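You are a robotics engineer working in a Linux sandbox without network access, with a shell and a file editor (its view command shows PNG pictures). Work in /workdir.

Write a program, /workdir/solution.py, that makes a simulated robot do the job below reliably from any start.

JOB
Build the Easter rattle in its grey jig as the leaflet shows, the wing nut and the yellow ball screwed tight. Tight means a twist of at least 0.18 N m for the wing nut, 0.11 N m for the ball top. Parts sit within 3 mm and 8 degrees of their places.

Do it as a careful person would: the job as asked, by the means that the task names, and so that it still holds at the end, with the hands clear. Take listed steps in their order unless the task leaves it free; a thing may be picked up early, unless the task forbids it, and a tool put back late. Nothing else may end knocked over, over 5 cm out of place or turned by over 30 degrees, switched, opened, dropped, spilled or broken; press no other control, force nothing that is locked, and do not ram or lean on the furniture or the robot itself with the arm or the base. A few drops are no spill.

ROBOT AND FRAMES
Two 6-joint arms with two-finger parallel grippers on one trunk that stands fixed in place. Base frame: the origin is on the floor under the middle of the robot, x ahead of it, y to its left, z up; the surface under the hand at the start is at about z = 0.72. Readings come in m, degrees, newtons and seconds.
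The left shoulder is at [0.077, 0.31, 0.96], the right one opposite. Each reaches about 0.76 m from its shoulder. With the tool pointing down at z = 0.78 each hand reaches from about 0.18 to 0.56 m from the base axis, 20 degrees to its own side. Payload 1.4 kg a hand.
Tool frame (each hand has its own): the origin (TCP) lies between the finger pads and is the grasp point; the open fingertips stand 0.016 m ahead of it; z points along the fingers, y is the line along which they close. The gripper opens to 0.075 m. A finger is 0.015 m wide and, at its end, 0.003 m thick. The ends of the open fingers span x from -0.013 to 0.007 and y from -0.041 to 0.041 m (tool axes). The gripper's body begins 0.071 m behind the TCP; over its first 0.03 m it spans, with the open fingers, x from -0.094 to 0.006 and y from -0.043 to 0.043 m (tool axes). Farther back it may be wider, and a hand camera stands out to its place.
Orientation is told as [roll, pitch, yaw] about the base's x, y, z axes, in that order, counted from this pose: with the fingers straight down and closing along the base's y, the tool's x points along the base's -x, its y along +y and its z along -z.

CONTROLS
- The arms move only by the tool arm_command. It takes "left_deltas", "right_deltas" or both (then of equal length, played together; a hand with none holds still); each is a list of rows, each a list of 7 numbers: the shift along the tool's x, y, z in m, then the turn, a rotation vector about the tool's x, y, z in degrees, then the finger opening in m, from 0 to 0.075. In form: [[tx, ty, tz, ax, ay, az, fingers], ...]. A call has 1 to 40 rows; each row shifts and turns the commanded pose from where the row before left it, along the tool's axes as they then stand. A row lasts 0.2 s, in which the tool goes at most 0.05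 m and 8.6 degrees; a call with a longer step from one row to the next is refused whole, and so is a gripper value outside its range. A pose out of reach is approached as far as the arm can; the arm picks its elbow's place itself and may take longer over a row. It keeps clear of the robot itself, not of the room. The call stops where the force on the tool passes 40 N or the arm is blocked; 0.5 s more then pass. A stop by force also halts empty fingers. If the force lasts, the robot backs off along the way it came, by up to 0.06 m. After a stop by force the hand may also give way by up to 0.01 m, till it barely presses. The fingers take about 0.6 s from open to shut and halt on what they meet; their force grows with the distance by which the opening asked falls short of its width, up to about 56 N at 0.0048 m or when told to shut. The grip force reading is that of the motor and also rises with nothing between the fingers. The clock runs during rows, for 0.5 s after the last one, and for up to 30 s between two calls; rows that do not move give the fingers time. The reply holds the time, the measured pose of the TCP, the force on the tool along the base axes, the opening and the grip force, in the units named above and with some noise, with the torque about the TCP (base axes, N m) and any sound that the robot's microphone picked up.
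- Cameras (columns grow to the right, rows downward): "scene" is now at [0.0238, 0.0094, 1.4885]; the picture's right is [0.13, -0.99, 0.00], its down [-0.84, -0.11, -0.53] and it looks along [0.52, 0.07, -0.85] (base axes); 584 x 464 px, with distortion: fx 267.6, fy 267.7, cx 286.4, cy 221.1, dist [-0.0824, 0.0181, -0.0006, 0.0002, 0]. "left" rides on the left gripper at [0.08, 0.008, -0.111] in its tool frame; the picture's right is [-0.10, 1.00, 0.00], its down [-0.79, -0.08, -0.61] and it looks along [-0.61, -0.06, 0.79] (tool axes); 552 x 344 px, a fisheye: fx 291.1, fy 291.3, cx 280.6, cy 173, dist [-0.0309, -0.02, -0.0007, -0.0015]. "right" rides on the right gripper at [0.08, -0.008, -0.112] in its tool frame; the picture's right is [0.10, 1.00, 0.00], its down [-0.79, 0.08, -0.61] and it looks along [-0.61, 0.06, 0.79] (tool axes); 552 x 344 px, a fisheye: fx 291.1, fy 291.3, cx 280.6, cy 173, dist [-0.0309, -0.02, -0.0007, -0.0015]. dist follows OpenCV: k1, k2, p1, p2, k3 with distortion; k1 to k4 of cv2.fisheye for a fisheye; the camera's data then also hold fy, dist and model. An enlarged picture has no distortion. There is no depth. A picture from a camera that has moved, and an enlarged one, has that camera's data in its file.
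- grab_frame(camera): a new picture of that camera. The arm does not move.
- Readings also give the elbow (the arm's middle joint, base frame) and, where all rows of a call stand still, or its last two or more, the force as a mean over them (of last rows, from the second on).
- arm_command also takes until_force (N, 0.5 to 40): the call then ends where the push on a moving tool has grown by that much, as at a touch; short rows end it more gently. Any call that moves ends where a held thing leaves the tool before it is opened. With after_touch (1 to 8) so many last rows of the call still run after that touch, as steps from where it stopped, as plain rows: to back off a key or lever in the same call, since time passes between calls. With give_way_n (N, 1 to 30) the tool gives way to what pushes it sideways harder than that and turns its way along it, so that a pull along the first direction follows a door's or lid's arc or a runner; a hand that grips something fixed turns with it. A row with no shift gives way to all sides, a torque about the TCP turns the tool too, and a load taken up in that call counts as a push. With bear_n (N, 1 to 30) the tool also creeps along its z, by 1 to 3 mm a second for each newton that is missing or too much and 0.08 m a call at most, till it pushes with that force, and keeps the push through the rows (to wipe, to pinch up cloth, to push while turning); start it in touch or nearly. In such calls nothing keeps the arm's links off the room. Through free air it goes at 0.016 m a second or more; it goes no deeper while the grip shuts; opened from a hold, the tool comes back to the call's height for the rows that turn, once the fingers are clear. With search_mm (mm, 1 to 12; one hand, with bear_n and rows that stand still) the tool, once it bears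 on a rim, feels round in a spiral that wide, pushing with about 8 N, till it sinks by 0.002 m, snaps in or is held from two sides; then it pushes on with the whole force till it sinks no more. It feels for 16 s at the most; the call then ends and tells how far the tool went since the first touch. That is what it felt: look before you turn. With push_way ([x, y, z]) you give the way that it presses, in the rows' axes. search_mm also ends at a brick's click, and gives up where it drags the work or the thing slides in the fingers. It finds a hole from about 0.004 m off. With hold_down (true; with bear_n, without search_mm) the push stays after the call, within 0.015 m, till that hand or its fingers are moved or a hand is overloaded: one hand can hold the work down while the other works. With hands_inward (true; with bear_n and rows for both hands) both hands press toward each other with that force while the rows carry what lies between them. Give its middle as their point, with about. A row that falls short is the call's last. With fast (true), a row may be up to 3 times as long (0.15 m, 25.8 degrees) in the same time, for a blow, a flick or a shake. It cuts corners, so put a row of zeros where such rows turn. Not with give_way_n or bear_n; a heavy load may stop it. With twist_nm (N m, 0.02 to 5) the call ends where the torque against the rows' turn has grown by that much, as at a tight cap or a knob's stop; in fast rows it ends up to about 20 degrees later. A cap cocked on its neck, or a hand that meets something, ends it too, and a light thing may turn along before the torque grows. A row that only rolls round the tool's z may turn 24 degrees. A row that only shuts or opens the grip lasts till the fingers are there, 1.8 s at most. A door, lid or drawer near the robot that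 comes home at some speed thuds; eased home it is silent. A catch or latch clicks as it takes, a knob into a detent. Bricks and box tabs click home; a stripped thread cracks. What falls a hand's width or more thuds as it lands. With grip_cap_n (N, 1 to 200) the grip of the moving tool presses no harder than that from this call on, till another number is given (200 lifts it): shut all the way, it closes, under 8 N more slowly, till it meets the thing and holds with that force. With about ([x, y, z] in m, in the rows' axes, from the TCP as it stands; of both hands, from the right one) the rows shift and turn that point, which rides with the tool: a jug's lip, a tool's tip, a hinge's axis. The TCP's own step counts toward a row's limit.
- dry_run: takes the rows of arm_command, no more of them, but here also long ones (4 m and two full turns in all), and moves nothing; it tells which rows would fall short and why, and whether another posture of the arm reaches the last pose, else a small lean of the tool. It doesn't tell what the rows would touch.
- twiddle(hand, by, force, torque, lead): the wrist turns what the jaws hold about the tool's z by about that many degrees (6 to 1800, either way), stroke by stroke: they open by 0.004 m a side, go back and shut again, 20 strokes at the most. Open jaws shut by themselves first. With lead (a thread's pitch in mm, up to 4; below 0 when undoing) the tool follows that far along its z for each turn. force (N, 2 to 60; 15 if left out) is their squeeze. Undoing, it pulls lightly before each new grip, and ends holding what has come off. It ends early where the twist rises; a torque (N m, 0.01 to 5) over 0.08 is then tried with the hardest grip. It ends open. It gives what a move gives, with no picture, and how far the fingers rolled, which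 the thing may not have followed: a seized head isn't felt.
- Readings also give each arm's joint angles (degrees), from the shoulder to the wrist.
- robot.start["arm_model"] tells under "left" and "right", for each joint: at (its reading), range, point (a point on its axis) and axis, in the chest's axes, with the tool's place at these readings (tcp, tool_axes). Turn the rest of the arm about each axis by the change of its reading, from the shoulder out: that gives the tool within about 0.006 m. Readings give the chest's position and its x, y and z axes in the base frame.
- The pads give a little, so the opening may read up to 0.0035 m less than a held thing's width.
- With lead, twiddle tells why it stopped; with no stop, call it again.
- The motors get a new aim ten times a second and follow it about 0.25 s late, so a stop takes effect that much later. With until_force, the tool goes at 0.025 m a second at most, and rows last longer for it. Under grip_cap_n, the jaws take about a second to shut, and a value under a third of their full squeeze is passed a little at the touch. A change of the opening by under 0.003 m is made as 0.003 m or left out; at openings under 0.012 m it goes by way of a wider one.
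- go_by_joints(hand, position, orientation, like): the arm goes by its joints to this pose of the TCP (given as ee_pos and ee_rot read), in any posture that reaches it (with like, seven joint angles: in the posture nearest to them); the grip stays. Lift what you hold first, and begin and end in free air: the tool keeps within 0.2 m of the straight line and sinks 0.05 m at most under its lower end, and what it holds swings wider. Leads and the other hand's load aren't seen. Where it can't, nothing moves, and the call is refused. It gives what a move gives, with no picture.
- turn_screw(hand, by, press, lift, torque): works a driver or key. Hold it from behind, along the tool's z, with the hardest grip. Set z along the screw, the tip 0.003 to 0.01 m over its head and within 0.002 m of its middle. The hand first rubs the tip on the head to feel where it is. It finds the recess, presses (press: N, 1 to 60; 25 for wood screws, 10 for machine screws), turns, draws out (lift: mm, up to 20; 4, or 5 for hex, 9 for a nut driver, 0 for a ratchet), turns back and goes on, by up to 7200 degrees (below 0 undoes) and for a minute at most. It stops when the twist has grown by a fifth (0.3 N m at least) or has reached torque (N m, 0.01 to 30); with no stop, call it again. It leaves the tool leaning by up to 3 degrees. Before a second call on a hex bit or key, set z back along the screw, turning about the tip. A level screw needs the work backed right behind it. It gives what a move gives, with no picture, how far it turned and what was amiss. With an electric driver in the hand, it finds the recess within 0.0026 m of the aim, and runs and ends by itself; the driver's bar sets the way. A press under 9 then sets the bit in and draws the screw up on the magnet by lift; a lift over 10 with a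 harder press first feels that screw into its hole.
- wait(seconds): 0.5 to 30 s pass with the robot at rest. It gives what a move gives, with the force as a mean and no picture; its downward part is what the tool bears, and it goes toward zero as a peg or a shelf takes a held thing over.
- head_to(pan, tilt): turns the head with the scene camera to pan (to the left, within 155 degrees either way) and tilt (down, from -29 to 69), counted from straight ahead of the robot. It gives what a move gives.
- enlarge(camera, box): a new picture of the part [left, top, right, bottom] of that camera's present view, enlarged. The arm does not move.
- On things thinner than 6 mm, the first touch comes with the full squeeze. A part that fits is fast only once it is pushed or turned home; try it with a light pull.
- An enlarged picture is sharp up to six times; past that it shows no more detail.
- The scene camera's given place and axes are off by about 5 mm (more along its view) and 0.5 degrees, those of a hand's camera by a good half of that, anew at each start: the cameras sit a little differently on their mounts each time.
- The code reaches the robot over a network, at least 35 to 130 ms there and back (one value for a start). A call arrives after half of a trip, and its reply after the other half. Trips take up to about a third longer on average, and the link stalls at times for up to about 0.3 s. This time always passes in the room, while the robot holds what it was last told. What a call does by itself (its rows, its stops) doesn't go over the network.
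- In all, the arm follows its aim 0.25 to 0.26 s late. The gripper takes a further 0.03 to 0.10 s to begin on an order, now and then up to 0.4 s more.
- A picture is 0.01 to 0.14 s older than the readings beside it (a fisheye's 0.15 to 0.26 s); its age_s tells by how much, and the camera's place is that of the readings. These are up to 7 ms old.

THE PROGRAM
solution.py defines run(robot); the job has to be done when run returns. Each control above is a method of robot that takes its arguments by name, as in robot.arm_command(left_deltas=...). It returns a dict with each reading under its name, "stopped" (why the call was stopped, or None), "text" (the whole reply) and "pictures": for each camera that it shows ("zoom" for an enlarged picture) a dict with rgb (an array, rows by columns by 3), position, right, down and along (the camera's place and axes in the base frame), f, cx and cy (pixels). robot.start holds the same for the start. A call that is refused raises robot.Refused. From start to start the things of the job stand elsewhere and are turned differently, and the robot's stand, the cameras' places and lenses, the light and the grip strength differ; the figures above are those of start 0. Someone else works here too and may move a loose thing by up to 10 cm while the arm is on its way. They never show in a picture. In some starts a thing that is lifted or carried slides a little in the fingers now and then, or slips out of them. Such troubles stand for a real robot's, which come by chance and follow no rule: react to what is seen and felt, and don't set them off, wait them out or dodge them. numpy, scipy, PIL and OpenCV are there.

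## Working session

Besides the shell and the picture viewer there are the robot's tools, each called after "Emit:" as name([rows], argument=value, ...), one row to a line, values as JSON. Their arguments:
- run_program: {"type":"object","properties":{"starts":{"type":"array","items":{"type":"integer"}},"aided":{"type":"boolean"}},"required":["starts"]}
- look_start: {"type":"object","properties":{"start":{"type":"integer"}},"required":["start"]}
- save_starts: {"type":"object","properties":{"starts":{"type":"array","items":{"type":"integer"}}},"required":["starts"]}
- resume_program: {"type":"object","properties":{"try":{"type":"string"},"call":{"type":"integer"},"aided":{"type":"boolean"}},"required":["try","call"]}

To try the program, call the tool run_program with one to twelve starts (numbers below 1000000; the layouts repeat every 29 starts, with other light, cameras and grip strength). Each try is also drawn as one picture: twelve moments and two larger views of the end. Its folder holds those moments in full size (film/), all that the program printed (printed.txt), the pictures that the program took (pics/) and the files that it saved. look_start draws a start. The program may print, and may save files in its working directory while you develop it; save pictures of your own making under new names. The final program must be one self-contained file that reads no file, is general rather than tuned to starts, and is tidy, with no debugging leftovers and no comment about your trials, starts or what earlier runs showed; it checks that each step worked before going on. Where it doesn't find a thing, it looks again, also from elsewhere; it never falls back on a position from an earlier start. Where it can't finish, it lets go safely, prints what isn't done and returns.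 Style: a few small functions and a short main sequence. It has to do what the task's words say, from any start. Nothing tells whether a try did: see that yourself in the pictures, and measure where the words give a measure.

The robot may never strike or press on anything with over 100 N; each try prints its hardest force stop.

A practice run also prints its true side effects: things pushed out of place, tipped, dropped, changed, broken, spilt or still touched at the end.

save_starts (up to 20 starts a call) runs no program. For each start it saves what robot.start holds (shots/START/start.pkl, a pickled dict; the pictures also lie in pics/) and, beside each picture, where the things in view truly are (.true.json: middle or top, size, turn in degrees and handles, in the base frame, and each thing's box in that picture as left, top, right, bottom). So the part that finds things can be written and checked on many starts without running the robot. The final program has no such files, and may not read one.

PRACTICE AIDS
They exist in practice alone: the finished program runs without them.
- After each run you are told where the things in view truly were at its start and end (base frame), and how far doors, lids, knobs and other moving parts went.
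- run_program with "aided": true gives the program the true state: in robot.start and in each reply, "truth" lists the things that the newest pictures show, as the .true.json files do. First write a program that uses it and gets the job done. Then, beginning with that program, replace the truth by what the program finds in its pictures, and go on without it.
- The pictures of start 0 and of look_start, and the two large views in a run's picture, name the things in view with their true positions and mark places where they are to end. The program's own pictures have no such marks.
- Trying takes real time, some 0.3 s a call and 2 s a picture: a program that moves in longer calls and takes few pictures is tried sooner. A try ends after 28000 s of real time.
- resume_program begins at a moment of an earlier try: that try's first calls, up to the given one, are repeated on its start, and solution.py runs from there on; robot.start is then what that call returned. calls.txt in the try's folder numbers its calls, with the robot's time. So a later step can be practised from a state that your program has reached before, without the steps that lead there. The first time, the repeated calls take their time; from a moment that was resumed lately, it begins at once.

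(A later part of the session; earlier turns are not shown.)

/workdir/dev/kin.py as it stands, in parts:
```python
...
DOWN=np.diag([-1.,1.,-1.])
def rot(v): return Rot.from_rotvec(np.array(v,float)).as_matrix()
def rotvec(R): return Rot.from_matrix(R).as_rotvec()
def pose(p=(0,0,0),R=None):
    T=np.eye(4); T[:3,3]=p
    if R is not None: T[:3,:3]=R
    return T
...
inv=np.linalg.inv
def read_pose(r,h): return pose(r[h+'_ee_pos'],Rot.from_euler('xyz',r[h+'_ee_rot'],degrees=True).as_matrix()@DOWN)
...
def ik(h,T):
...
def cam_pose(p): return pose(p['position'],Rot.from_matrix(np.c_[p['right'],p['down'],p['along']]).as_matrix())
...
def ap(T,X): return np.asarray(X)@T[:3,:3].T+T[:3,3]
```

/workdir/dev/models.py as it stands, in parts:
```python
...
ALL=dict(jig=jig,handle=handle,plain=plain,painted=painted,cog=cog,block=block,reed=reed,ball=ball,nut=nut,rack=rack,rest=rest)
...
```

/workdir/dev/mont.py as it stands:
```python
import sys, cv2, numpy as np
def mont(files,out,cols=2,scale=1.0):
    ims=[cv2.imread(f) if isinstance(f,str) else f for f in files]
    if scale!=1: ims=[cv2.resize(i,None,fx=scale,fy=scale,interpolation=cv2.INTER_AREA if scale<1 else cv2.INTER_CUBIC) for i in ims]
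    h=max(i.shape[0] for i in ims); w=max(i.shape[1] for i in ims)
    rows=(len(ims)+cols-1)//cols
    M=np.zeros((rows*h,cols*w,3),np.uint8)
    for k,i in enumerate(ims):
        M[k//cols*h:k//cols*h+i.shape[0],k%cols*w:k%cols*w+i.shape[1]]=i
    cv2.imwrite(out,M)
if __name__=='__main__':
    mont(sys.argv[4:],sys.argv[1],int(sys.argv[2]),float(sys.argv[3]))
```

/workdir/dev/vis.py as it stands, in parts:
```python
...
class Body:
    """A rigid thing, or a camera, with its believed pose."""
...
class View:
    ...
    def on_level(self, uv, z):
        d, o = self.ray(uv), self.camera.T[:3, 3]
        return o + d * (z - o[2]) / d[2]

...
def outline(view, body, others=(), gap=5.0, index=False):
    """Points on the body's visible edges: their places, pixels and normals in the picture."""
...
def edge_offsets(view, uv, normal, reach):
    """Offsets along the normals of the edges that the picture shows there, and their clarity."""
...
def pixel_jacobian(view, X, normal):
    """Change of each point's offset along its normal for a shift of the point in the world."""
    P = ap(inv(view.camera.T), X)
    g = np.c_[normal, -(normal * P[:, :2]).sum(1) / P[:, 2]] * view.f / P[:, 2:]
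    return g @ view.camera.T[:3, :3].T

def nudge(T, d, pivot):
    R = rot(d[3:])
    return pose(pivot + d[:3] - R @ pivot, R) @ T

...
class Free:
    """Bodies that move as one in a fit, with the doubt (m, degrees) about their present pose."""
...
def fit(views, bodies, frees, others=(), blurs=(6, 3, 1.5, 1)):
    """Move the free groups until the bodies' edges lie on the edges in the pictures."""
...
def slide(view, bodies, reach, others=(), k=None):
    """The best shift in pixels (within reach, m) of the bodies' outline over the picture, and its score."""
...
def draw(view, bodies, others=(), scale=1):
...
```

View /tmp/a.png

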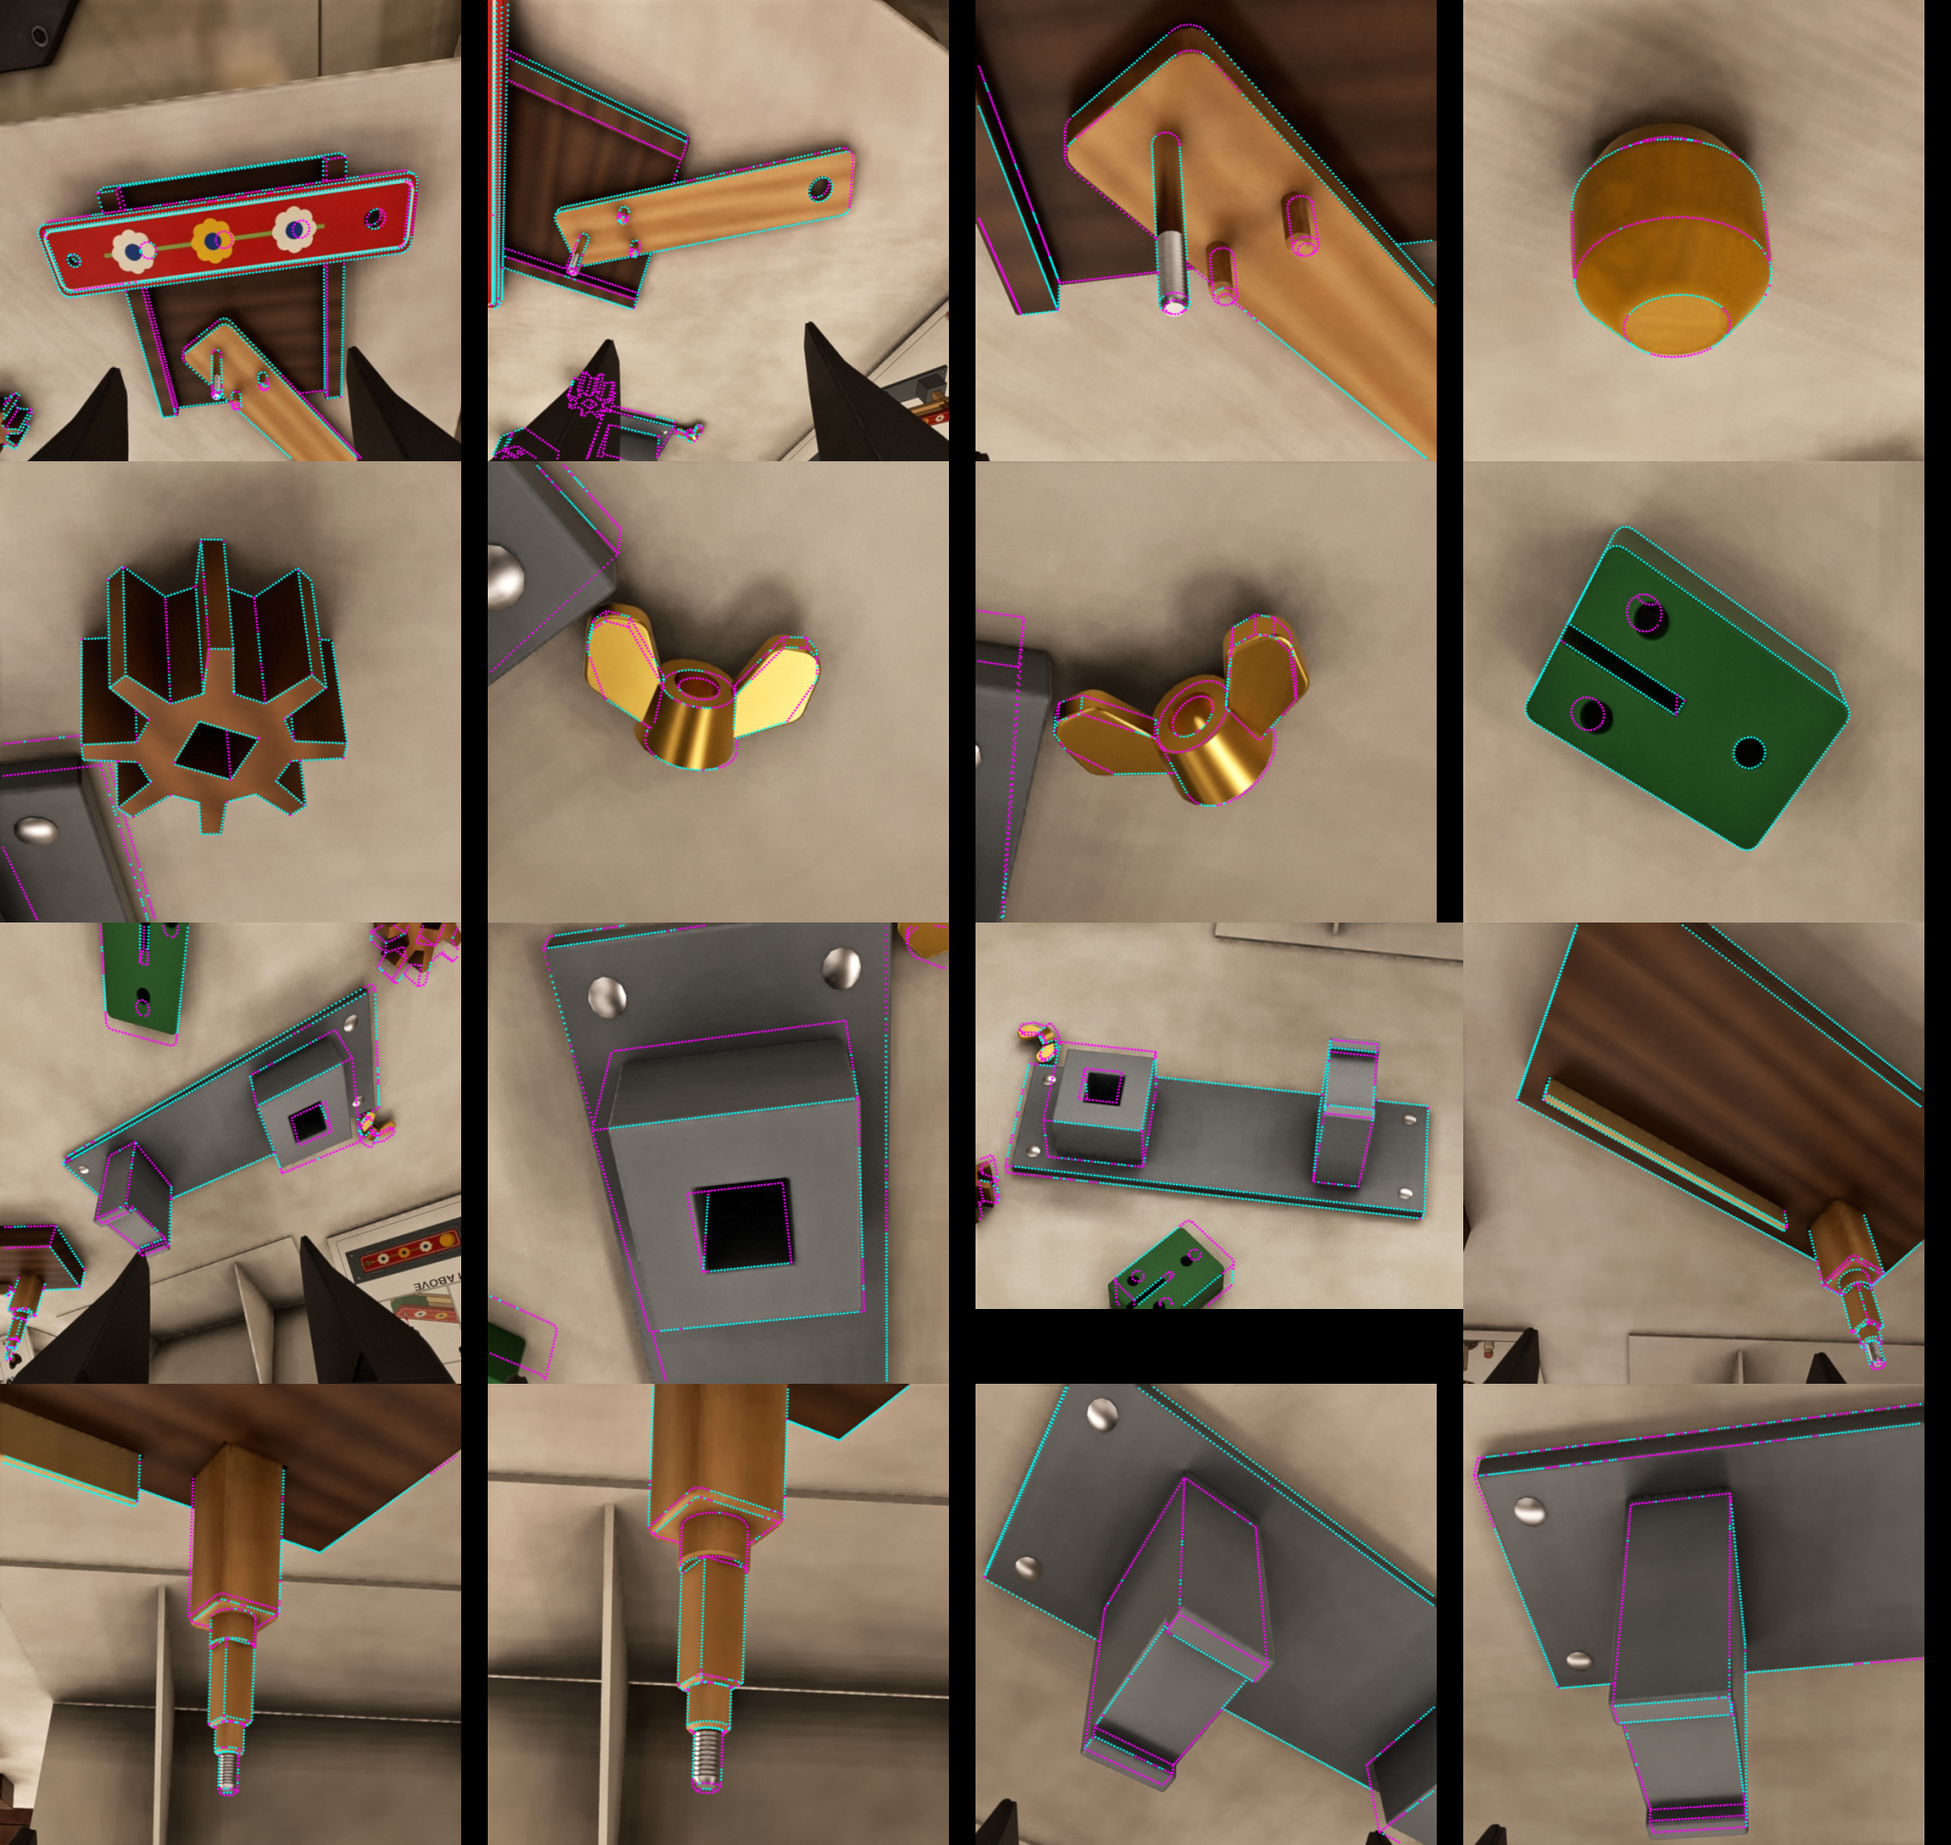

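```bash
cd /workdir/dev; cat > ba.py <<'EOF'
import inspect
from models import *
def defaults(fn): return {k:float(v.default) for k,v in inspect.signature(fn).parameters.items()}
def bundle(views,B,fns,dims,fixed,frees,blurs,dsig=1.5,use=None):
    """B: name->Body, dims: name->dict, frees: list of Free"""
    keys=[(n,k) for n in dims for k in dims[n] if k not in fixed.get(n,())]
    d0={n:dict(d) for n,d in dims.items()}
    nf=6*len(frees); N=nf+len(keys)
    weight=np.r_[np.concatenate([f.weight for f in frees]),np.full(len(keys),1/dsig**2)]
    for blur in blurs:
        dE={}
        for n in dims:
            B[n].shape=fns[n](**dims[n])
        for n,k in keys: dE[n,k]=(fns[n](**{**dims[n],k:dims[n][k]+0.01}).edges[:,:2]-B[n].shape.edges[:,:2])/0.01
        rows=[]
        for vi,v in enumerate(views):
            for n,b in B.items():
                if use and not use(vi,n): continue
                if ap(inv(v.camera.T),ap(b.T,b.shape.middle))[2]<0.03: continue
                X,uv,nr,ei,part=outline(v,b,list(B.values()),index=True)
                if len(X)<5: continue
                g=pixel_jacobian(v,X,nr); J=np.zeros((len(X),N),np.float32)
                for j,f in enumerate(frees):
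                    s=(b in f.bodies)-(v.camera in f.bodies)
                    if s: J[:,6*j:6*j+6]=s*np.c_[g,np.cross(X-f.pivot,g)]
                gl=g@b.T[:3,:3]
                for j,key in enumerate(keys):
                    if key[0]==n: J[:,nf+j]=((dE[key][ei,0]*(1-part)+dE[key][ei,1]*part)*gl).sum(1)
                rows.append((J,*edge_offsets(v,uv,nr,int(2.5*blur)+2)))
        J,at,clear=(np.concatenate(x) for x in zip(*rows)); J=J.astype(float)
        moved=np.r_[np.concatenate([f.moved for f in frees]),[dims[n][k]-d0[n][k] for n,k in keys]]; d=np.zeros(N)
        for _ in range(4):
            p=clear*np.exp(-0.5*((at-(J@d)[:,None])/blur)**2); p/=(p.sum(1,keepdims=True)+0.15)*2*blur**2
            H=J.T@(J*p.sum(1)[:,None])+np.diag(weight); d=np.linalg.solve(H,J.T@(p*at).sum(1)-weight*moved)
        for f,step in zip(frees,d[:nf].reshape(-1,6)):
            for b in f.bodies: b.T=nudge(b.T,step,f.pivot)
            f.pivot,f.moved=f.pivot+step[:3],f.moved+step
        for (n,k),s in zip(keys,d[nf:]): dims[n][k]+=s
    for n in dims: B[n].shape=fns[n](**dims[n])
    sd=np.sqrt(np.diag(inv(H)))[nf:]
    for n in dims: print(n,', '.join(f'{k}={dims[n][k]:.2f}'+(f'({sd[keys.index((n,k))]:.1f})' if (n,k) in keys and sd[keys.index((n,k))]>0.15 else '') for k in dims[n]))
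EOF
cat > t2.py <<'EOF'
import pickle,json,time
from ba import *
from mont import mont
np.set_printoptions(precision=4,suppress=True,linewidth=200)
S=pickle.load(open('../runs/004_start0/shots.pkl','rb'))
cams,Ts=pickle.load(open('/tmp/init.pkl','rb'))
dims={n:defaults(f) for n,f in ALL.items()}
dims['jig'].update(x0=-52,x1=203,s=28,sz=43,h=11.7,pz=78,lz=83,pw=27.5,p0=134,p1=162)
dims['painted'].update(f0=42,f1=86,f2=130); dims['block'].update(dx=133.5); dims['plain'].update(dx=133.5); dims['ball'].update(r0=12,z1=4); dims['nut'].update(t=2,bx=15,bz=8.5,fx=11.5,ax=6.5)
Ts['jig']=pose([0.520,0.125,0.72],rz(-90))
B={n:Body(ALL[n](**dims[n]),Ts[n],n) for n in ALL}
V=[View(s,Body(None,c)) for s,c in zip(S,cams)]
bs=list(B.values())
for i,(s,v) in enumerate(zip(S,V)):
    if 10<=i<=28 or i>=40:
        E=rot(np.radians([1.6,-0.7,-1.2]))
        v.camera.T=cam_pose(s); 
        if s['cam']!='scene': v.camera.T[:3,:3]=E@v.camera.T[:3,:3]
        main=B[{'socket':'jig','pillar':'jig'}.get(s['tag'],s['tag'])]
        sc,d=slide(v,[main],0.025); v.camera.T=pose(-d)@v.camera.T
        fit([v],[main],[Free([v.camera],0.01,0.5,v.on_level(v.size/2,0.74))],blurs=(12,8,6))
fixed=dict(jig=('sx','sy'),handle=('w',),plain=('x0','x1','w','t'),painted=('x0','x1','w','t'),block=('x0','x1','w'),cog=('t',),reed=('l','h'),rack=('l','w','t'),rest=('l','w','rz_'),ball=('R',),nut=('r0',))
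for rep in range(3):
    frees=[Free([v.camera],0.005,1.0,v.on_level(v.size/2,0.74)) for v in V]
    for n,b in B.items():
        flat=n not in('plain','nut','handle','reed')
        frees.append(Free([b],[0.005,0.005,1e-5] if n=='jig' else [0.001,0.001,1e-5 if flat else 0.001],[0.01,0.01,1] if flat else 1))
    bundle(V,B,ALL,dims,fixed,frees,[(12,10,8,6),(6,4,4,3),(3,2,1.5,1.2,1)][rep])
    print()
for n,b in B.items(): print(n,b.T[:3,3],Rot.from_matrix(b.T[:3,:3]).as_euler('xyz',degrees=True).round(2))
pickle.dump(([v.camera.T for v in V],{n:b.T for n,b in B.items()},dims),open('/tmp/ba.pkl','wb'))
ims=[draw(v,[b for b in bs if ap(inv(v.camera.T),ap(b.T,b.shape.middle))[2]>0.05]) for v in V]
mont([ims[i] for i in(0,7,9,14,15,17,18,26,28,39,42,43)],'/tmp/a.png',4,0.85)
EOF
time python3 t2.py | tail -24
```

```text
jig x0=-54.94, x1=205.62(0.2), w=39.99, t=7.50, s=27.76, sz=45.52, h=11.52, p0=135.36, p1=165.17(0.2), pw=28.91, pi=20.99, pz=79.82, lz=85.79, sx=10.00, sy=28.00
handle w=22.00, r=3.15, z1=70.38(0.5), r1=7.26, z2=79.96(0.5), q=10.06, z3=103.40(0.5), q2=8.11, z4=104.57(0.5), r2=4.50, z5=113.64(0.5), r3=2.85, z6=124.67(0.5), c=0.03
plain x0=-20.00, x1=180.00, w=20.00, r=6.39, t=8.00, h=7.95(0.2), dx=133.66, dy=11.58, dr=2.99, dz=22.17, sx=165.96, sr=2.95, sz=54.49
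painted x0=-20.00, x1=180.00, w=20.00, r=5.99(0.3), t=8.00, h=3.89(0.2), sx=166.40(0.3), h2=3.54(0.2), a=2.84, b=2.84, f0=43.47(0.2), f1=87.62, f2=131.92, fr=4.61
cog R=21.89, a=1.93, r=12.76, b=2.51, h=10.49, t=24.00
block x0=120.00, x1=180.00, w=20.00, r=3.25, t=24.85, s=2.07, se=148.30, dx=134.05, dy=11.53, h=3.59, sx=166.12, h2=3.57
reed l=130.00, t=0.01, h=24.00
ball r0=11.03(0.2), z1=7.14(0.2), R=15.00, z2=19.55(0.2), r3=8.08, z3=27.61(0.2)
nut r0=7.00, r1=5.38, hz=9.64, h=5.37, t=0.29, ax=6.78, az=1.80, bx=15.52, bz=6.77, cx=16.22, cz=13.60(0.3), dx=17.41, dz=15.74, ex=13.52(0.2), ez=17.52, fx=9.18, fz=17.43, gx=5.55, gz=9.30
rack l=220.00, w=90.00, t=30.00
rest l=130.00, w=150.00, t=13.89, rw=11.46, rz_=14.00

jig [0.5155 0.1202 0.72  ] [  0.    -0.   -89.92]
handle [ 0.5639 -0.2356  0.7272] [  -0.      0.14 -116.82]
plain [0.5542 0.4655 0.7213] [  -0.81   -1.95 -146.21]
painted [0.3421 0.4692 0.734 ] [  0.     0.   -89.28]
cog [0.4527 0.2032 0.72  ] [   0.     -0.   -121.02]
block [0.2865 0.1629 0.7203] [ -0.     0.   -40.36]
reed [ 0.5285 -0.3244  0.7426] [  -2.47   -1.8  -118.61]
ball [0.3228 0.2121 0.72  ] [  0.    -0.   168.66]
nut [0.579  0.1683 0.7277] [  86.68    0.4  -138.8 ]
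rack [ 0.5187 -0.2798  0.72  ] [   0.      0.   -117.23]
rest [0.3881 0.3898 0.72  ] [ -0.     0.   -89.36]
real	0m15.040s
user	0m20.814s
sys	0m0.950s
```

View /tmp/a.png

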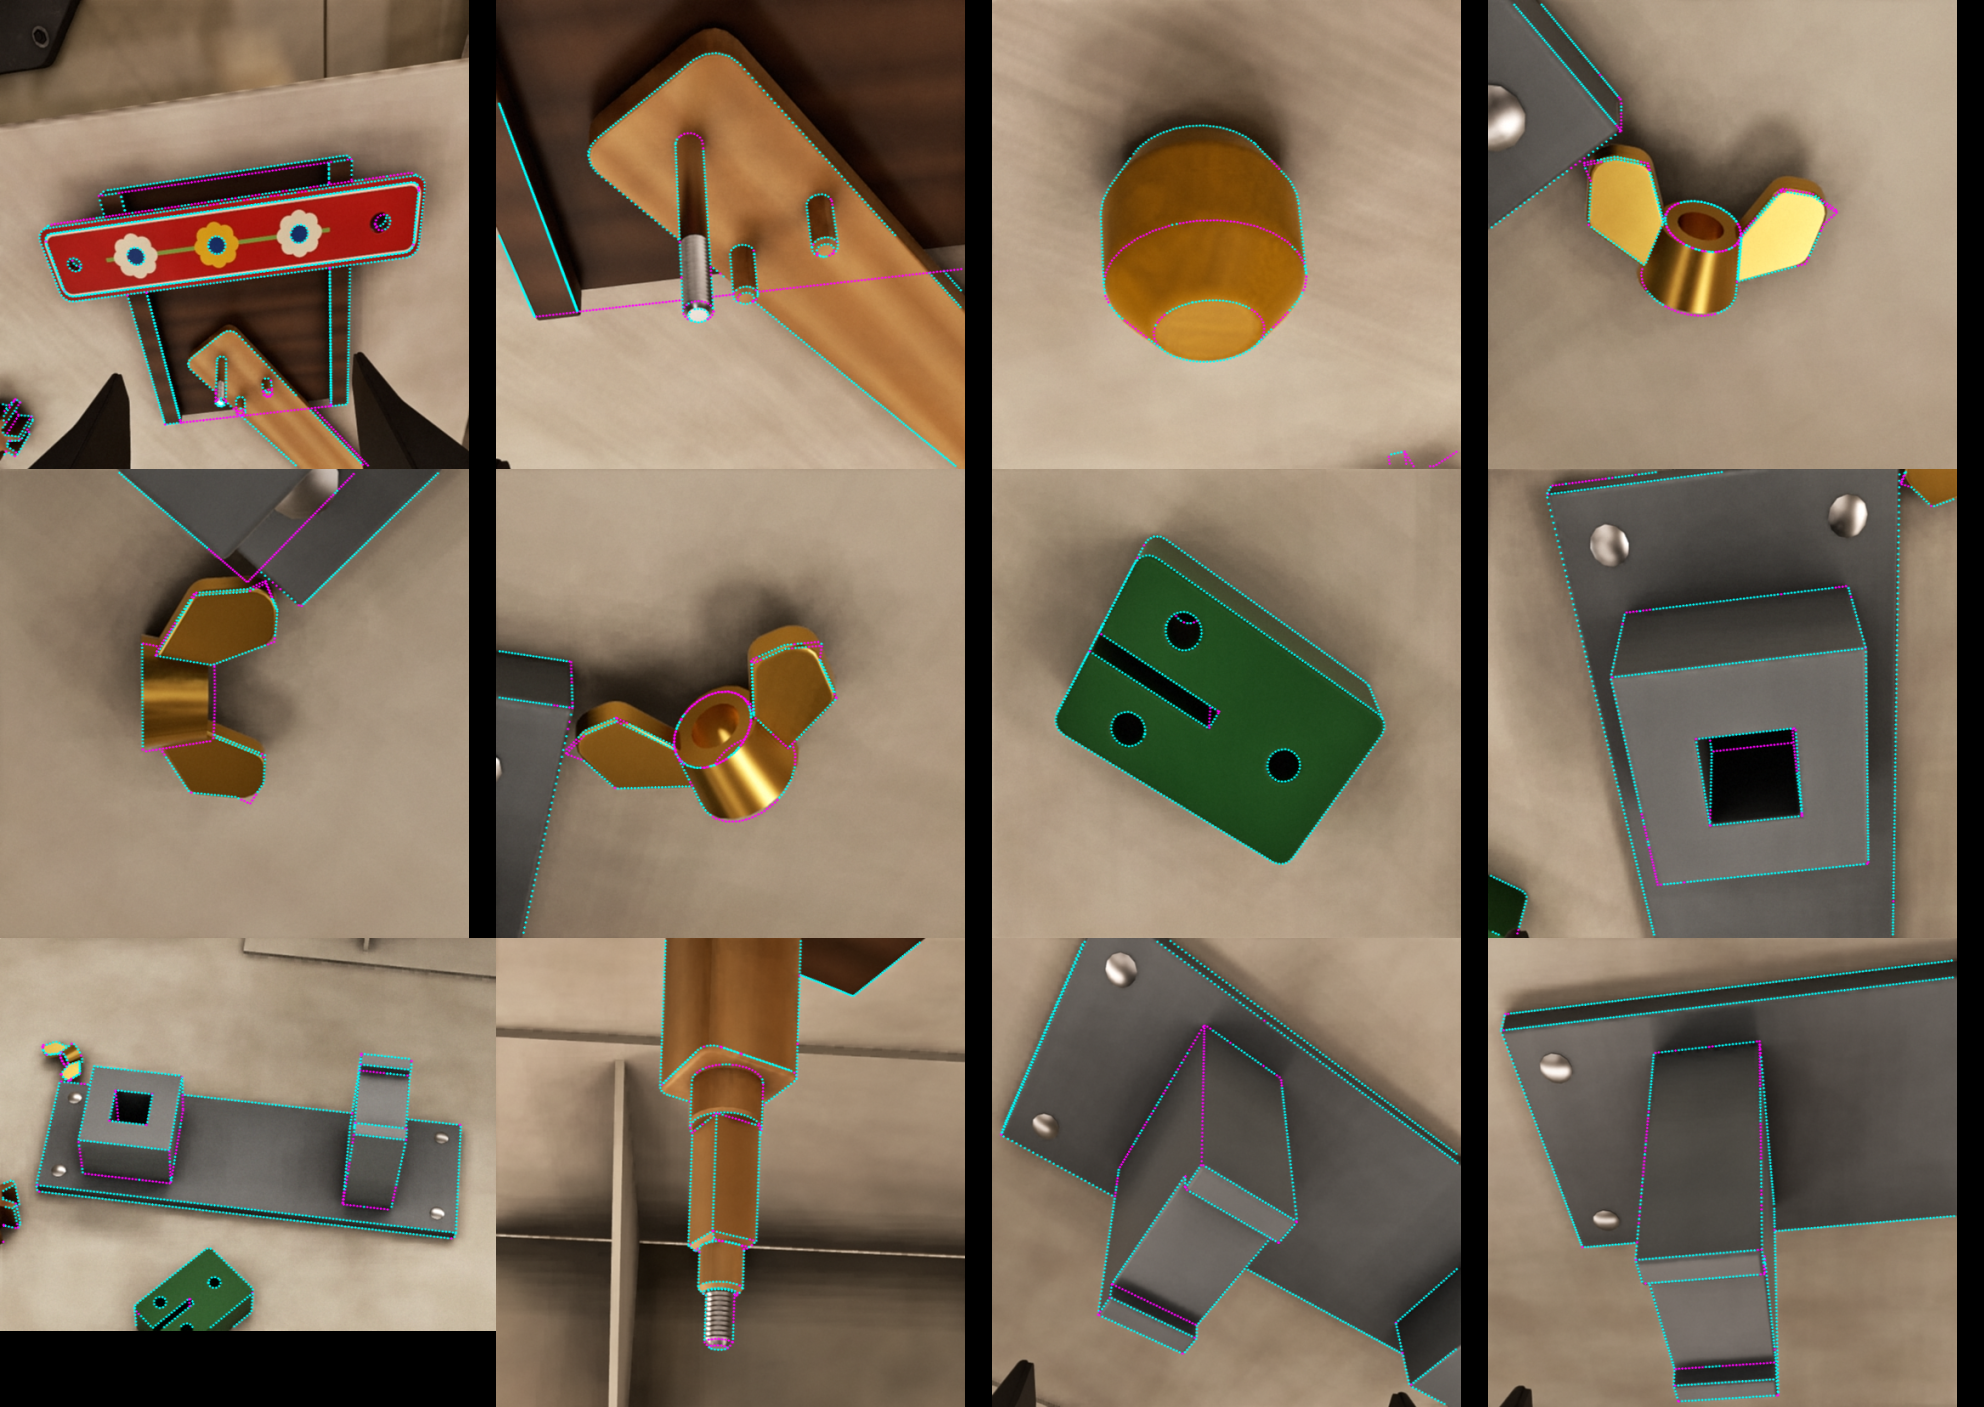

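```bash
cd /workdir/dev; cat > t3.py <<'EOF'
import pickle,json,time
from ba import *
from mont import mont
np.set_printoptions(precision=4,suppress=True,linewidth=200)
S=pickle.load(open('../runs/004_start0/shots.pkl','rb'))
cams,Ts,dims=pickle.load(open('/tmp/ba.pkl','rb'))
dims['reed']['t']=3; dims['rest'].update(t=4,rw=12); dims['painted'].update(h=5,a=2.2,b=3.4); dims['handle'].update(c=1.2,r=2.5,z6=125.5,z1=70,z2=79.5,z3=103,z4=104,z5=113)
dims['nut']=defaults(nut); dims['nut'].update(t=1.9,hz=9,r1=5.4,ax=6.7,az=2,bx=15.5,bz=7,cx=16.5,cz=14,dx=15.6,dz=16.3,ex=13.5,ez=17.5,fx=10,fz=17.3,gx=5.5,gz=9)
Ts['reed']=pose([0.528,-0.3243,0.741],rz(-117.2))
Ts['handle'][2,3]=0.726
R=rz(-138.8)@rx(90); Ts['nut']=pose([0.579,0.1683,0.727],R)
B={n:Body(ALL[n](**dims[n]),Ts[n],n) for n in ALL}
V=[View(s,Body(None,c)) for s,c in zip(S,cams)]
bs=list(B.values())
fixed=dict(jig=('sx','sy'),handle=('w','c'),plain=('x0','x1','w','t'),painted=('x0','x1','w','t'),block=('x0','x1','w'),cog=('t',),reed=('l','h'),rack=('l','w','t'),rest=('l','w','rz_'),ball=('R',),nut=('r0',))
for rep in range(2):
    frees=[Free([v.camera],0.005,1.0,v.on_level(v.size/2,0.74)) for v in V]
    for n,b in B.items():
        flat=n not in('plain','nut')
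        frees.append(Free([b],[0.005,0.005,1e-5] if n=='jig' else [0.001,0.001,1e-5 if flat else 0.001],[0.01,0.01,1] if flat else 1))
    bundle(V,B,ALL,dims,fixed,frees,[(3,2.5,2,2,2),(2,1.5,1.2,1,1)][rep],dsig=0.5)
    print()
for n,b in B.items(): print(n,b.T[:3,3],Rot.from_matrix(b.T[:3,:3]).as_euler('xyz',degrees=True).round(2))
pickle.dump(([v.camera.T for v in V],{n:b.T for n,b in B.items()},dims),open('/tmp/ba2.pkl','wb'))
ims=[draw(v,[b for b in bs if ap(inv(v.camera.T),ap(b.T,b.shape.middle))[2]>0.05]) for v in V]
mont([ims[i] for i in(1,14,15,16,17,8)],'/tmp/a.png',3,1)
EOF
time python3 t3.py | tail -23
```

```text
jig x0=-54.83, x1=205.68(0.2), w=39.98, t=7.48, s=27.74, sz=45.51, h=11.51, p0=135.36, p1=165.16, pw=28.89, pi=20.96, pz=79.85, lz=85.88, sx=10.00, sy=28.00
handle w=22.00, r=3.23, z1=72.36, r1=7.44, z2=81.11, q=10.04, z3=104.34, q2=8.09, z4=105.51, r2=4.49, z5=114.56, r3=2.83, z6=125.48, c=1.20
plain x0=-20.00, x1=180.00, w=20.00, r=6.38, t=8.00, h=7.87(0.2), dx=133.84, dy=11.55, dr=2.98, dz=22.14, sx=165.99, sr=2.95, sz=54.30
painted x0=-20.00, x1=180.00, w=20.00, r=6.11(0.2), t=8.00, h=3.88(0.2), sx=166.23(0.3), h2=3.53(0.2), a=2.90, b=2.90, f0=43.53, f1=87.72, f2=131.88, fr=4.59
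cog R=21.88, a=1.92, r=12.76, b=2.50, h=10.49, t=24.00
block x0=120.00, x1=180.00, w=20.00, r=3.25, t=24.89, s=2.07, se=148.31, dx=134.05, dy=11.53, h=3.59, sx=166.14, h2=3.57
reed l=130.00, t=2.86, h=24.00
ball r0=11.01, z1=7.11(0.2), R=15.00, z2=19.51(0.2), r3=8.12, z3=27.60(0.2)
nut r0=7.00, r1=5.80, hz=8.89, h=3.21, t=1.54, ax=6.68, az=2.35, bx=15.03, bz=7.05, cx=15.78, cz=14.18(0.2), dx=15.24, dz=16.31, ex=13.15, ez=17.47, fx=8.75, fz=17.20, gx=4.99, gz=8.80
rack l=220.00, w=90.00, t=30.00
rest l=130.00, w=150.00, t=4.89, rw=11.47, rz_=14.00

jig [0.5154 0.1202 0.72  ] [  0.     0.   -89.95]
handle [ 0.5639 -0.2357  0.726 ] [  -0.      0.13 -116.84]
plain [0.5539 0.4656 0.7204] [  -1.37   -2.32 -146.38]
painted [0.3423 0.4696 0.734 ] [  0.    -0.   -89.32]
cog [0.4528 0.2034 0.72  ] [   0.     -0.   -121.23]
block [0.2865 0.1631 0.7203] [ -0.     0.01 -40.4 ]
reed [ 0.529  -0.3251  0.741 ] [   0.     -0.   -117.22]
ball [0.322  0.2122 0.72  ] [  0.    -0.   168.63]
nut [0.5786 0.1681 0.7273] [  90.41    1.54 -138.88]
rack [ 0.5185 -0.2801  0.72  ] [   0.     0.  -117.2]
rest [0.3883 0.3902 0.72  ] [ -0.    0.  -89.3]
real	0m11.347s
user	0m16.092s
sys	0m0.754s
```

View /tmp/a.png

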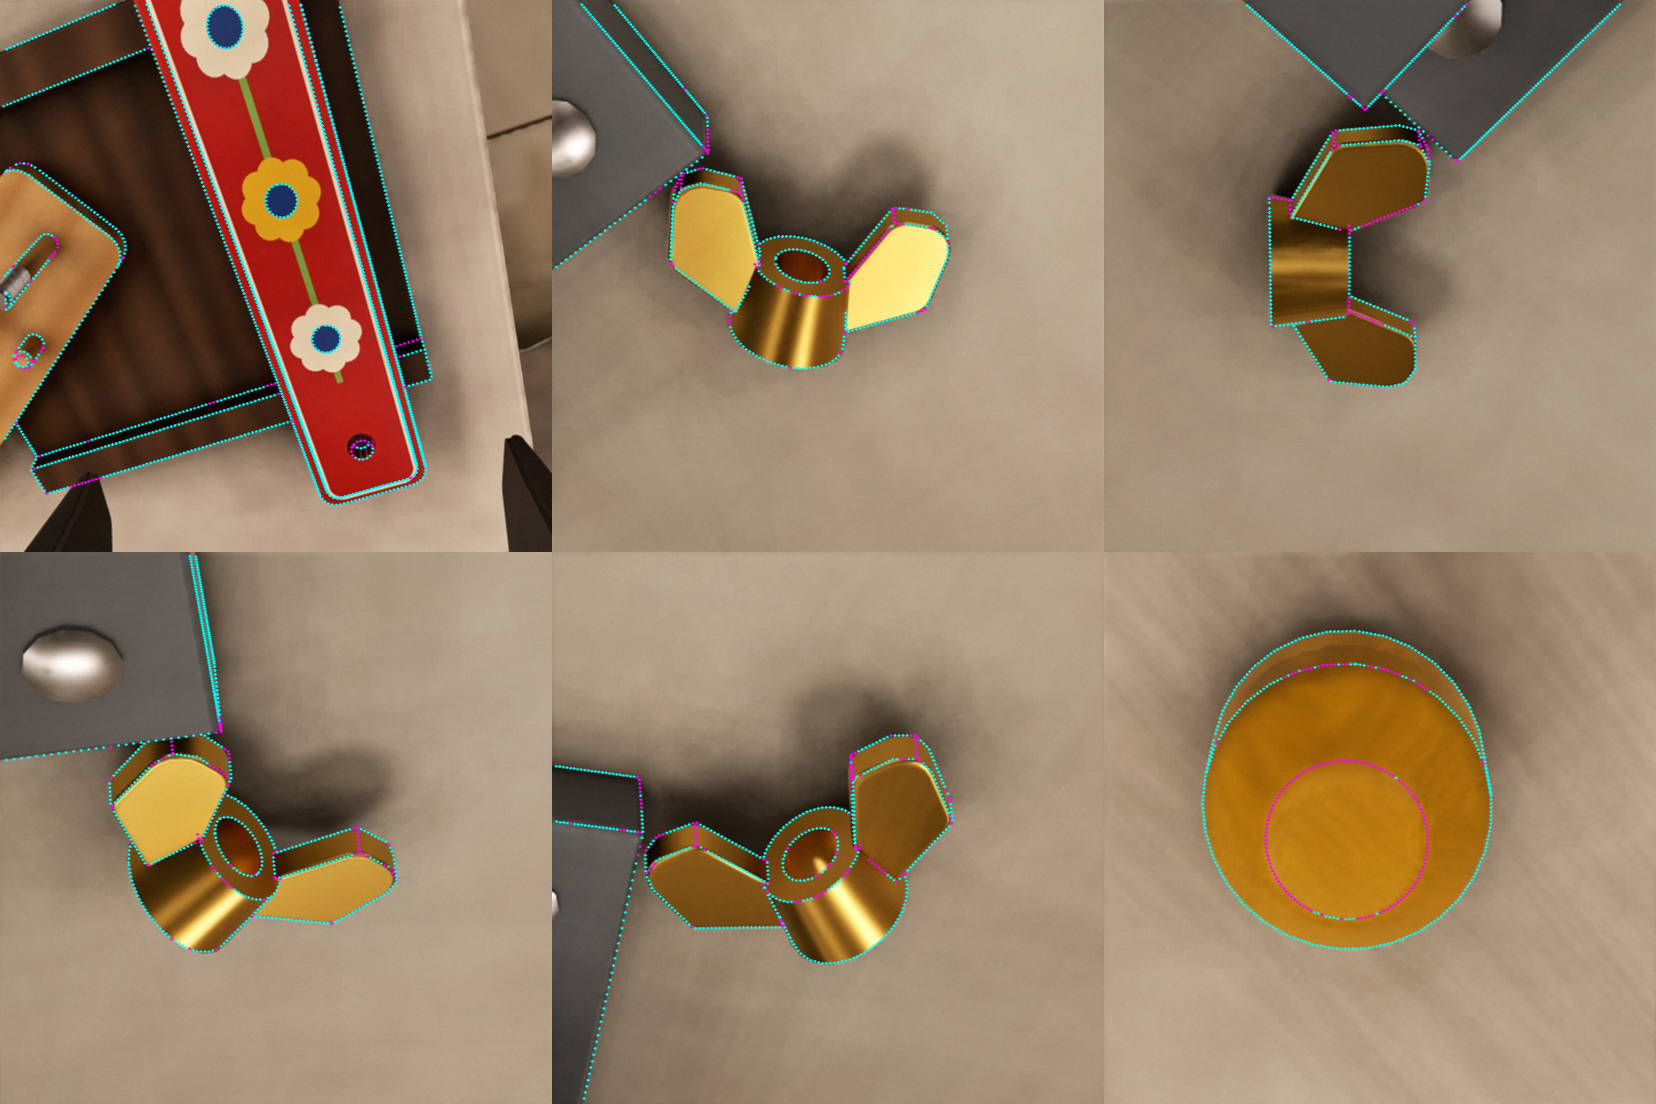

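```bash
cd /workdir/dev; cat >> kin.py <<'EOF'
def chain(h,q):
    """Tool pose, and a point and the axis of each joint."""
    s=1 if h=='left' else -1
    pts=np.array([[.06,0,-.04],[.08,0,0],[.08,0,.264],[.325,0,.324],[.325,0,.25],[.325,0,.25]])+[0,0.3*s,0.96]
    axes=np.array([[0,0,-s],[0,1,0],[0,1,0],[0,-1,0],[s,0,0],[0,0,s]],float)*[[1],[1],[1],[-1],[1],[1]]
    T=np.eye(4); P=[];A=[]
    for p,a,t in zip(pts,axes,np.radians(np.array(q)-[0,0,90,90,90,0])):
        P.append(ap(T,p)); A.append(T[:3,:3]@a); R=rot(a*t); T=T@pose(p-R@p,R)
    return T@pose([.281,0.3*s,1.0437],DOWN),np.array(P),np.array(A)
EOF
cat > t4.py <<'EOF'
import pickle
from vis import *
np.set_printoptions(precision=2,suppress=True,linewidth=200)
S=pickle.load(open('../runs/004_start0/shots.pkl','rb'))
cams,Ts,dims=pickle.load(open('/tmp/ba2.pkl','rb'))
for h in('left','right'):
    idx=[i for i,s in enumerate(S) if s['cam']==h and s['tag']!='ball']
    A=[];b=[];Q=[]
    for i in idx:
        s=S[i]; T=read_pose(s['read'],h); q=ik(h,T); T2,P,ax=chain(h,q); assert np.abs(T2-T).max()<1e-6,(T2,T)
        E=cams[i]@inv(cam_pose(s)); piv=ap(T,[0,0,0.05])
        e=np.r_[(ap(E,piv)-piv)*1000,np.degrees(rotvec(E[:3,:3]))]
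        Jq=np.c_[np.cross(ax,piv-P)*1000*np.pi/180,ax].T
        R=T[:3,:3]; Jm=np.zeros((6,6)); Jm[:3,:3]=R; Jm[3:,3:]=R; Jm[:3,3:]=np.cross(R.T,piv-s['position']).T*1000*np.pi/180
        masses=[((P[1]+P[2])/2,1.4,1),((P[2]+P[3])/2,1.0,2),(P[3],0.4,3),(P[5],0.4,4),(ap(T,[-0.03,0,-0.1]),0.8,5)]
        tau=np.array([sum(m*np.cross(c-P[j],[0,0,-9.81])@ax[j] for c,m,l in masses if l>=j) for j in range(6)])
        A.append(np.c_[Jq,Jm,Jq*tau,np.r_[np.eye(3),np.zeros((3,3))]]); b.append(e); Q.append(np.r_[q,tau])
    W=np.array([1,1,1,3,3,3.])
    for name,sig in (('offs',np.r_[[2]*6,[3]*3,[.3]*3,[1e-4]*6,[1e-3]*3]),('+grav',np.r_[[2]*6,[3]*3,[.3]*3,[.5]*6,[1e-3]*3]),('+base',np.r_[[2]*6,[3]*3,[.3]*3,[.5]*6,[5]*3])):
        M=np.vstack([a*W[:,None] for a in A]); y=np.concatenate([e*W for e in b])
        x=np.linalg.solve(M.T@M+np.diag(1/sig**2),M.T@y)
        r=np.array([e-a@x for a,e in zip(A,b)]); print(h,name,x[:6],x[6:12],x[12:18],x[18:],'rms',r.std(0))
    for i,e,rr,q in zip(idx,b,r,Q): print(i,S[i]['tag'],e,rr,q[:6].round())
EOF
python3 t4.py
```

```text
left offs [ 0.51  0.24 -0.36  0.3   1.48 -0.63] [-1.93  0.12  2.23 -0.17 -0.28  0.  ] [ 0.  0. -0.  0. -0. -0.] [ 0. -0.  0.] rms [1.56 2.03 2.1  0.48 0.35 0.29]
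left +grav [ 0.51 -0.72  0.93  0.57  1.49 -0.62] [-1.74  0.1   4.12 -0.17 -0.28  0.  ] [ 0.    0.07 -0.29  0.59 -0.76 -0.  ] [ 0. -0.  0.] rms [1.61 1.79 1.93 0.5  0.39 0.29]
left +base [ 0.54 -0.94  1.03  0.16  1.51 -0.6 ] [-1.4   0.17  5.15 -0.15 -0.32  0.  ] [ 0.    0.08 -0.18  0.6  -0.48 -0.  ] [ 1.72 -0.29  2.46] rms [1.57 1.69 1.88 0.49 0.41 0.29]
0 painted [ 0.94  4.41  0.12  0.84  0.22 -1.02] [-1.52  1.06  0.9  -0.81  0.21  0.12] [-15.  21. 104.  56.  90. -15.]
1 painted [-2.21  4.07 -1.11  1.09  0.53 -1.25] [-0.87  0.04  0.75 -0.61 -0.14 -0.1 ] [-26.  17. 109.  54.  90.  53.]
2 plain [ 1.37  0.34  0.22  0.68  0.16 -0.85] [-1.16  1.43  1.37 -0.61 -0.02  0.18] [-15.  40.  69.  68.  81. -75.]
3 plain [ 0.11  4.37 -1.48  1.16  0.34 -1.24] [-0.39  0.31 -0.07 -0.63 -0.31 -0.32] [-16.  40.  71.  63.  97.  43.]
4 pins [ 2.1   1.3   1.15  0.76  0.2  -0.75] [-0.25  1.03  1.49 -0.55  0.26  0.39] [ -4.  32.  97.  52.  90. -73.]
5 pins [ 4.48  2.11 -0.16  1.22 -0.12 -1.69] [ 2.04 -0.6   1.85 -0.36 -0.17 -0.42] [-10.  47.  71.  66.  91. -10.]
6 pins [-0.48  3.54 -1.26  0.92  0.84 -1.5 ] [ 0.22 -0.07  1.24 -0.79  0.22 -0.35] [-19.  36.  90.  54.  90.  51.]
7 pins [-0.33  3.83  0.61  1.06  0.39  0.01] [-3.29  1.49  0.74 -0.61  0.16  0.41] [-14.  14. 123.  18.  84. -13.]
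10 cog [ 3.71  0.4  -0.26  1.24 -0.9  -0.99] [ 0.65  0.16  0.9  -0.04 -0.29  0.14] [ 20.  46.  82.  52.  90. -49.]
11 cog [ 5.63  1.49 -1.68  1.47 -1.06 -1.53] [ 2.94 -1.24  1.4  -0.13 -0.62 -0.25] [12. 58. 60. 66. 89. 11.]
12 cog [-0.61  3.63 -2.44  1.69  0.03 -1.59] [-0.15 -0.58  0.55 -0.14 -0.05 -0.44] [ 6. 41. 91. 48. 90. 76.]
13 cog [ 2.86  4.39 -0.63  1.65 -0.21  0.11] [-0.6   0.94 -0.49 -0.19  0.13  0.51] [ 16.  26. 117.  13.  96.  14.]
14 nut [ 6.58 -3.09 -6.31  0.89 -1.74 -0.79] [ 3.24 -3.22 -3.89 -0.74 -1.38 -0.09] [ 14.  61.  50.  55.  86. -16.]
15 nut [ 3.21  6.52 -5.98  2.2  -0.08 -0.89] [ 1.59  2.19 -3.82  0.2  -0.1  -0.  ] [ 14.  67.  38.  68. 103.  64.]
16 nut [ 7.02  2.71 -4.26  2.11 -0.78  0.21] [ 3.61  0.08 -4.02  0.25 -0.64  0.31] [ 17.  39.  98.   9. 100.  14.]
17 nut [ 1.18 -9.47 -7.49  2.58 -1.58  0.07] [-0.73 -6.18 -4.95  1.29 -1.31  0.68] [  7.  53.  68.  45.  64. -60.]
18 block [ 3.09 -0.26 -0.75  1.33 -1.03 -1.51] [-0.2   0.23  0.38  0.36  0.01 -0.38] [ 41.  45.  75.  60.  90. -49.]
19 block [ 4.42  1.51 -2.02  1.88 -1.08 -1.36] [ 0.35 -0.52  0.47  0.47 -0.08 -0.23] [33. 51. 65. 64. 90. 12.]
20 block [ 1.95  6.42 -2.02  1.99 -0.54 -1.09] [0.44 1.92 0.85 0.27 0.06 0.06] [27. 40. 85. 55. 90. 76.]
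21 block [ 4.18  4.01 -0.23  1.75 -1.17 -0.29] [-0.88  1.55 -0.49  0.18 -0.14  0.11] [ 37.  22. 116.  19.  97.  16.]
22 jig [ 4.21  0.33 -0.1   1.47 -1.22 -0.53] [-0.25 -1.09  0.63 -0.15 -0.37 -0.  ] [30. 39. 71. 50. 94. 10.]
23 jig [ 1.93 -1.53 -1.33  1.5  -0.75 -0.5 ] [-0.75  0.25  0.4   0.24  0.    0.17] [ 25.  45.  61.  60.  76. -43.]
24 jig [ 2.81  4.36  1.12  2.07 -0.68 -0.74] [-1.44 -0.19  0.73  0.15  0.09 -0.01] [ 37.  47.  57.  65. 113.  65.]
25 socket [ 2.38  1.37  0.1   1.47 -0.48 -0.85] [-1.45  0.04  2.12 -0.17  0.16 -0.02] [21. 53. 55. 61. 91.  1.]
26 socket [ 2.27  0.19 -1.42  1.75 -0.58 -0.67] [0.33 1.76 0.5  0.56 0.   0.33] [ 22.  54.  54.  68.  81. -67.]
27 socket [ 1.3   3.76 -0.74  1.86 -0.38 -0.79] [-1.41 -0.8   0.55 -0.08 -0.02  0.11] [ 22.  49.  63.  61. 103.  61.]
right offs [-0.42 -1.01  0.96 -0.61 -0.61  2.16] [ 4.1  -2.24 -2.03 -0.43  0.25  0.09] [ 0.  0.  0. -0. -0.  0.] [-0. -0.  0.] rms [1.2  1.11 0.8  0.18 0.14 0.15]
right +grav [-0.44 -2.04  0.65 -0.66 -0.67  2.14] [ 4.51 -2.12 -0.8  -0.39  0.29  0.09] [0.   0.08 0.05 0.46 0.05 0.  ] [-0. -0. -0.] rms [1.07 1.16 0.39 0.16 0.13 0.15]
right +base [-0.08 -0.59  0.49 -0.81 -0.69  2.45] [ 3.09 -1.47 -1.61 -0.22  0.32  0.08] [ 0.    0.01 -0.02  0.22  0.07 -0.  ] [-2.87 -4.48  1.27] rms [0.33 0.77 0.28 0.16 0.12 0.14]
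30 reed [-4.89 -2.83  3.06  1.68 -0.61 -2.35] [-0.39 -1.09 -0.19  0.19 -0.09 -0.05] [-3. 34. 73. 58. 89. -3.]
31 reed [-2.69  0.88  2.88  1.88 -1.33 -2.18] [ 0.48 -0.08  0.17  0.15 -0.1   0.02] [  2.  30.  80.  54. 103.  40.]
32 reed [-3.28 -5.49  3.21  0.79  0.08 -2.67] [ 0.17 -0.13 -0.07 -0.13  0.1  -0.31] [ -6.  39.  64.  68.  78. -55.]
33 handle [-5.82 -2.    2.55  2.29 -0.45 -1.66] [-0.31 -0.64 -0.16  0.12 -0.12  0.17] [ 9. 21. 94. 35. 95.  8.]
34 handle [-4.05 -5.56  3.06  1.4   0.46 -1.88] [ 0.17 -0.34 -0.13  0.07 -0.05  0.06] [ -2.  31.  78.  51.  67. -48.]
35 handle [-6.15 -2.63  1.99  2.71 -0.34 -0.83] [-0.26 -1.18  0.33  0.04 -0.06  0.2 ] [ 12.   4. 133.  -5. 100.   8.]
36 handle [-4.5   0.66  1.3   2.63 -1.18 -1.41] [ 0.1   0.04  0.14  0.05 -0.07  0.13] [ 21.  21.  99.  32. 120.  44.]
37 handletop [-5.94  0.45  2.79  2.45 -0.46 -1.82] [-0.54  1.87 -0.07  0.27 -0.13 -0.02] [ 9. 30. 87. 33. 95.  8.]
38 handletop [-4.54 -4.21  2.69  1.41  0.49 -1.74] [-0.26  0.91 -0.61  0.03 -0.08  0.17] [  1.  37.  75.  47.  68. -44.]
39 handletop [-5.57 -1.3   1.68  2.58 -0.06 -0.92] [ 0.22  0.22 -0.29 -0.07  0.23  0.11] [ 10.  16. 121.  -6.  98.   7.]
40 jig [-6.05 -2.9   2.87  1.94  0.72 -1.95] [ 0.59  0.18  0.04 -0.12 -0.1  -0.13] [40. 30. 79. 40. 96.  9.]
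41 jig [-4.55 -5.66  3.91  0.83  1.13 -1.92] [-0.17 -0.19  0.57 -0.3  -0.   -0.03] [ 29.  37.  67.  51.  71. -36.]
42 pillar [-5.17 -3.17  3.82  1.34  0.35 -2.47] [ 0.26 -0.49  0.31 -0.23 -0.05 -0.17] [31. 57. 43. 66. 90.  1.]
43 pillar [-6.01  0.92  2.55  2.1   0.09 -2.16] [-0.19  0.74  0.01 -0.19  0.23 -0.07] [ 37.  45.  66.  51. 108.  44.]
```

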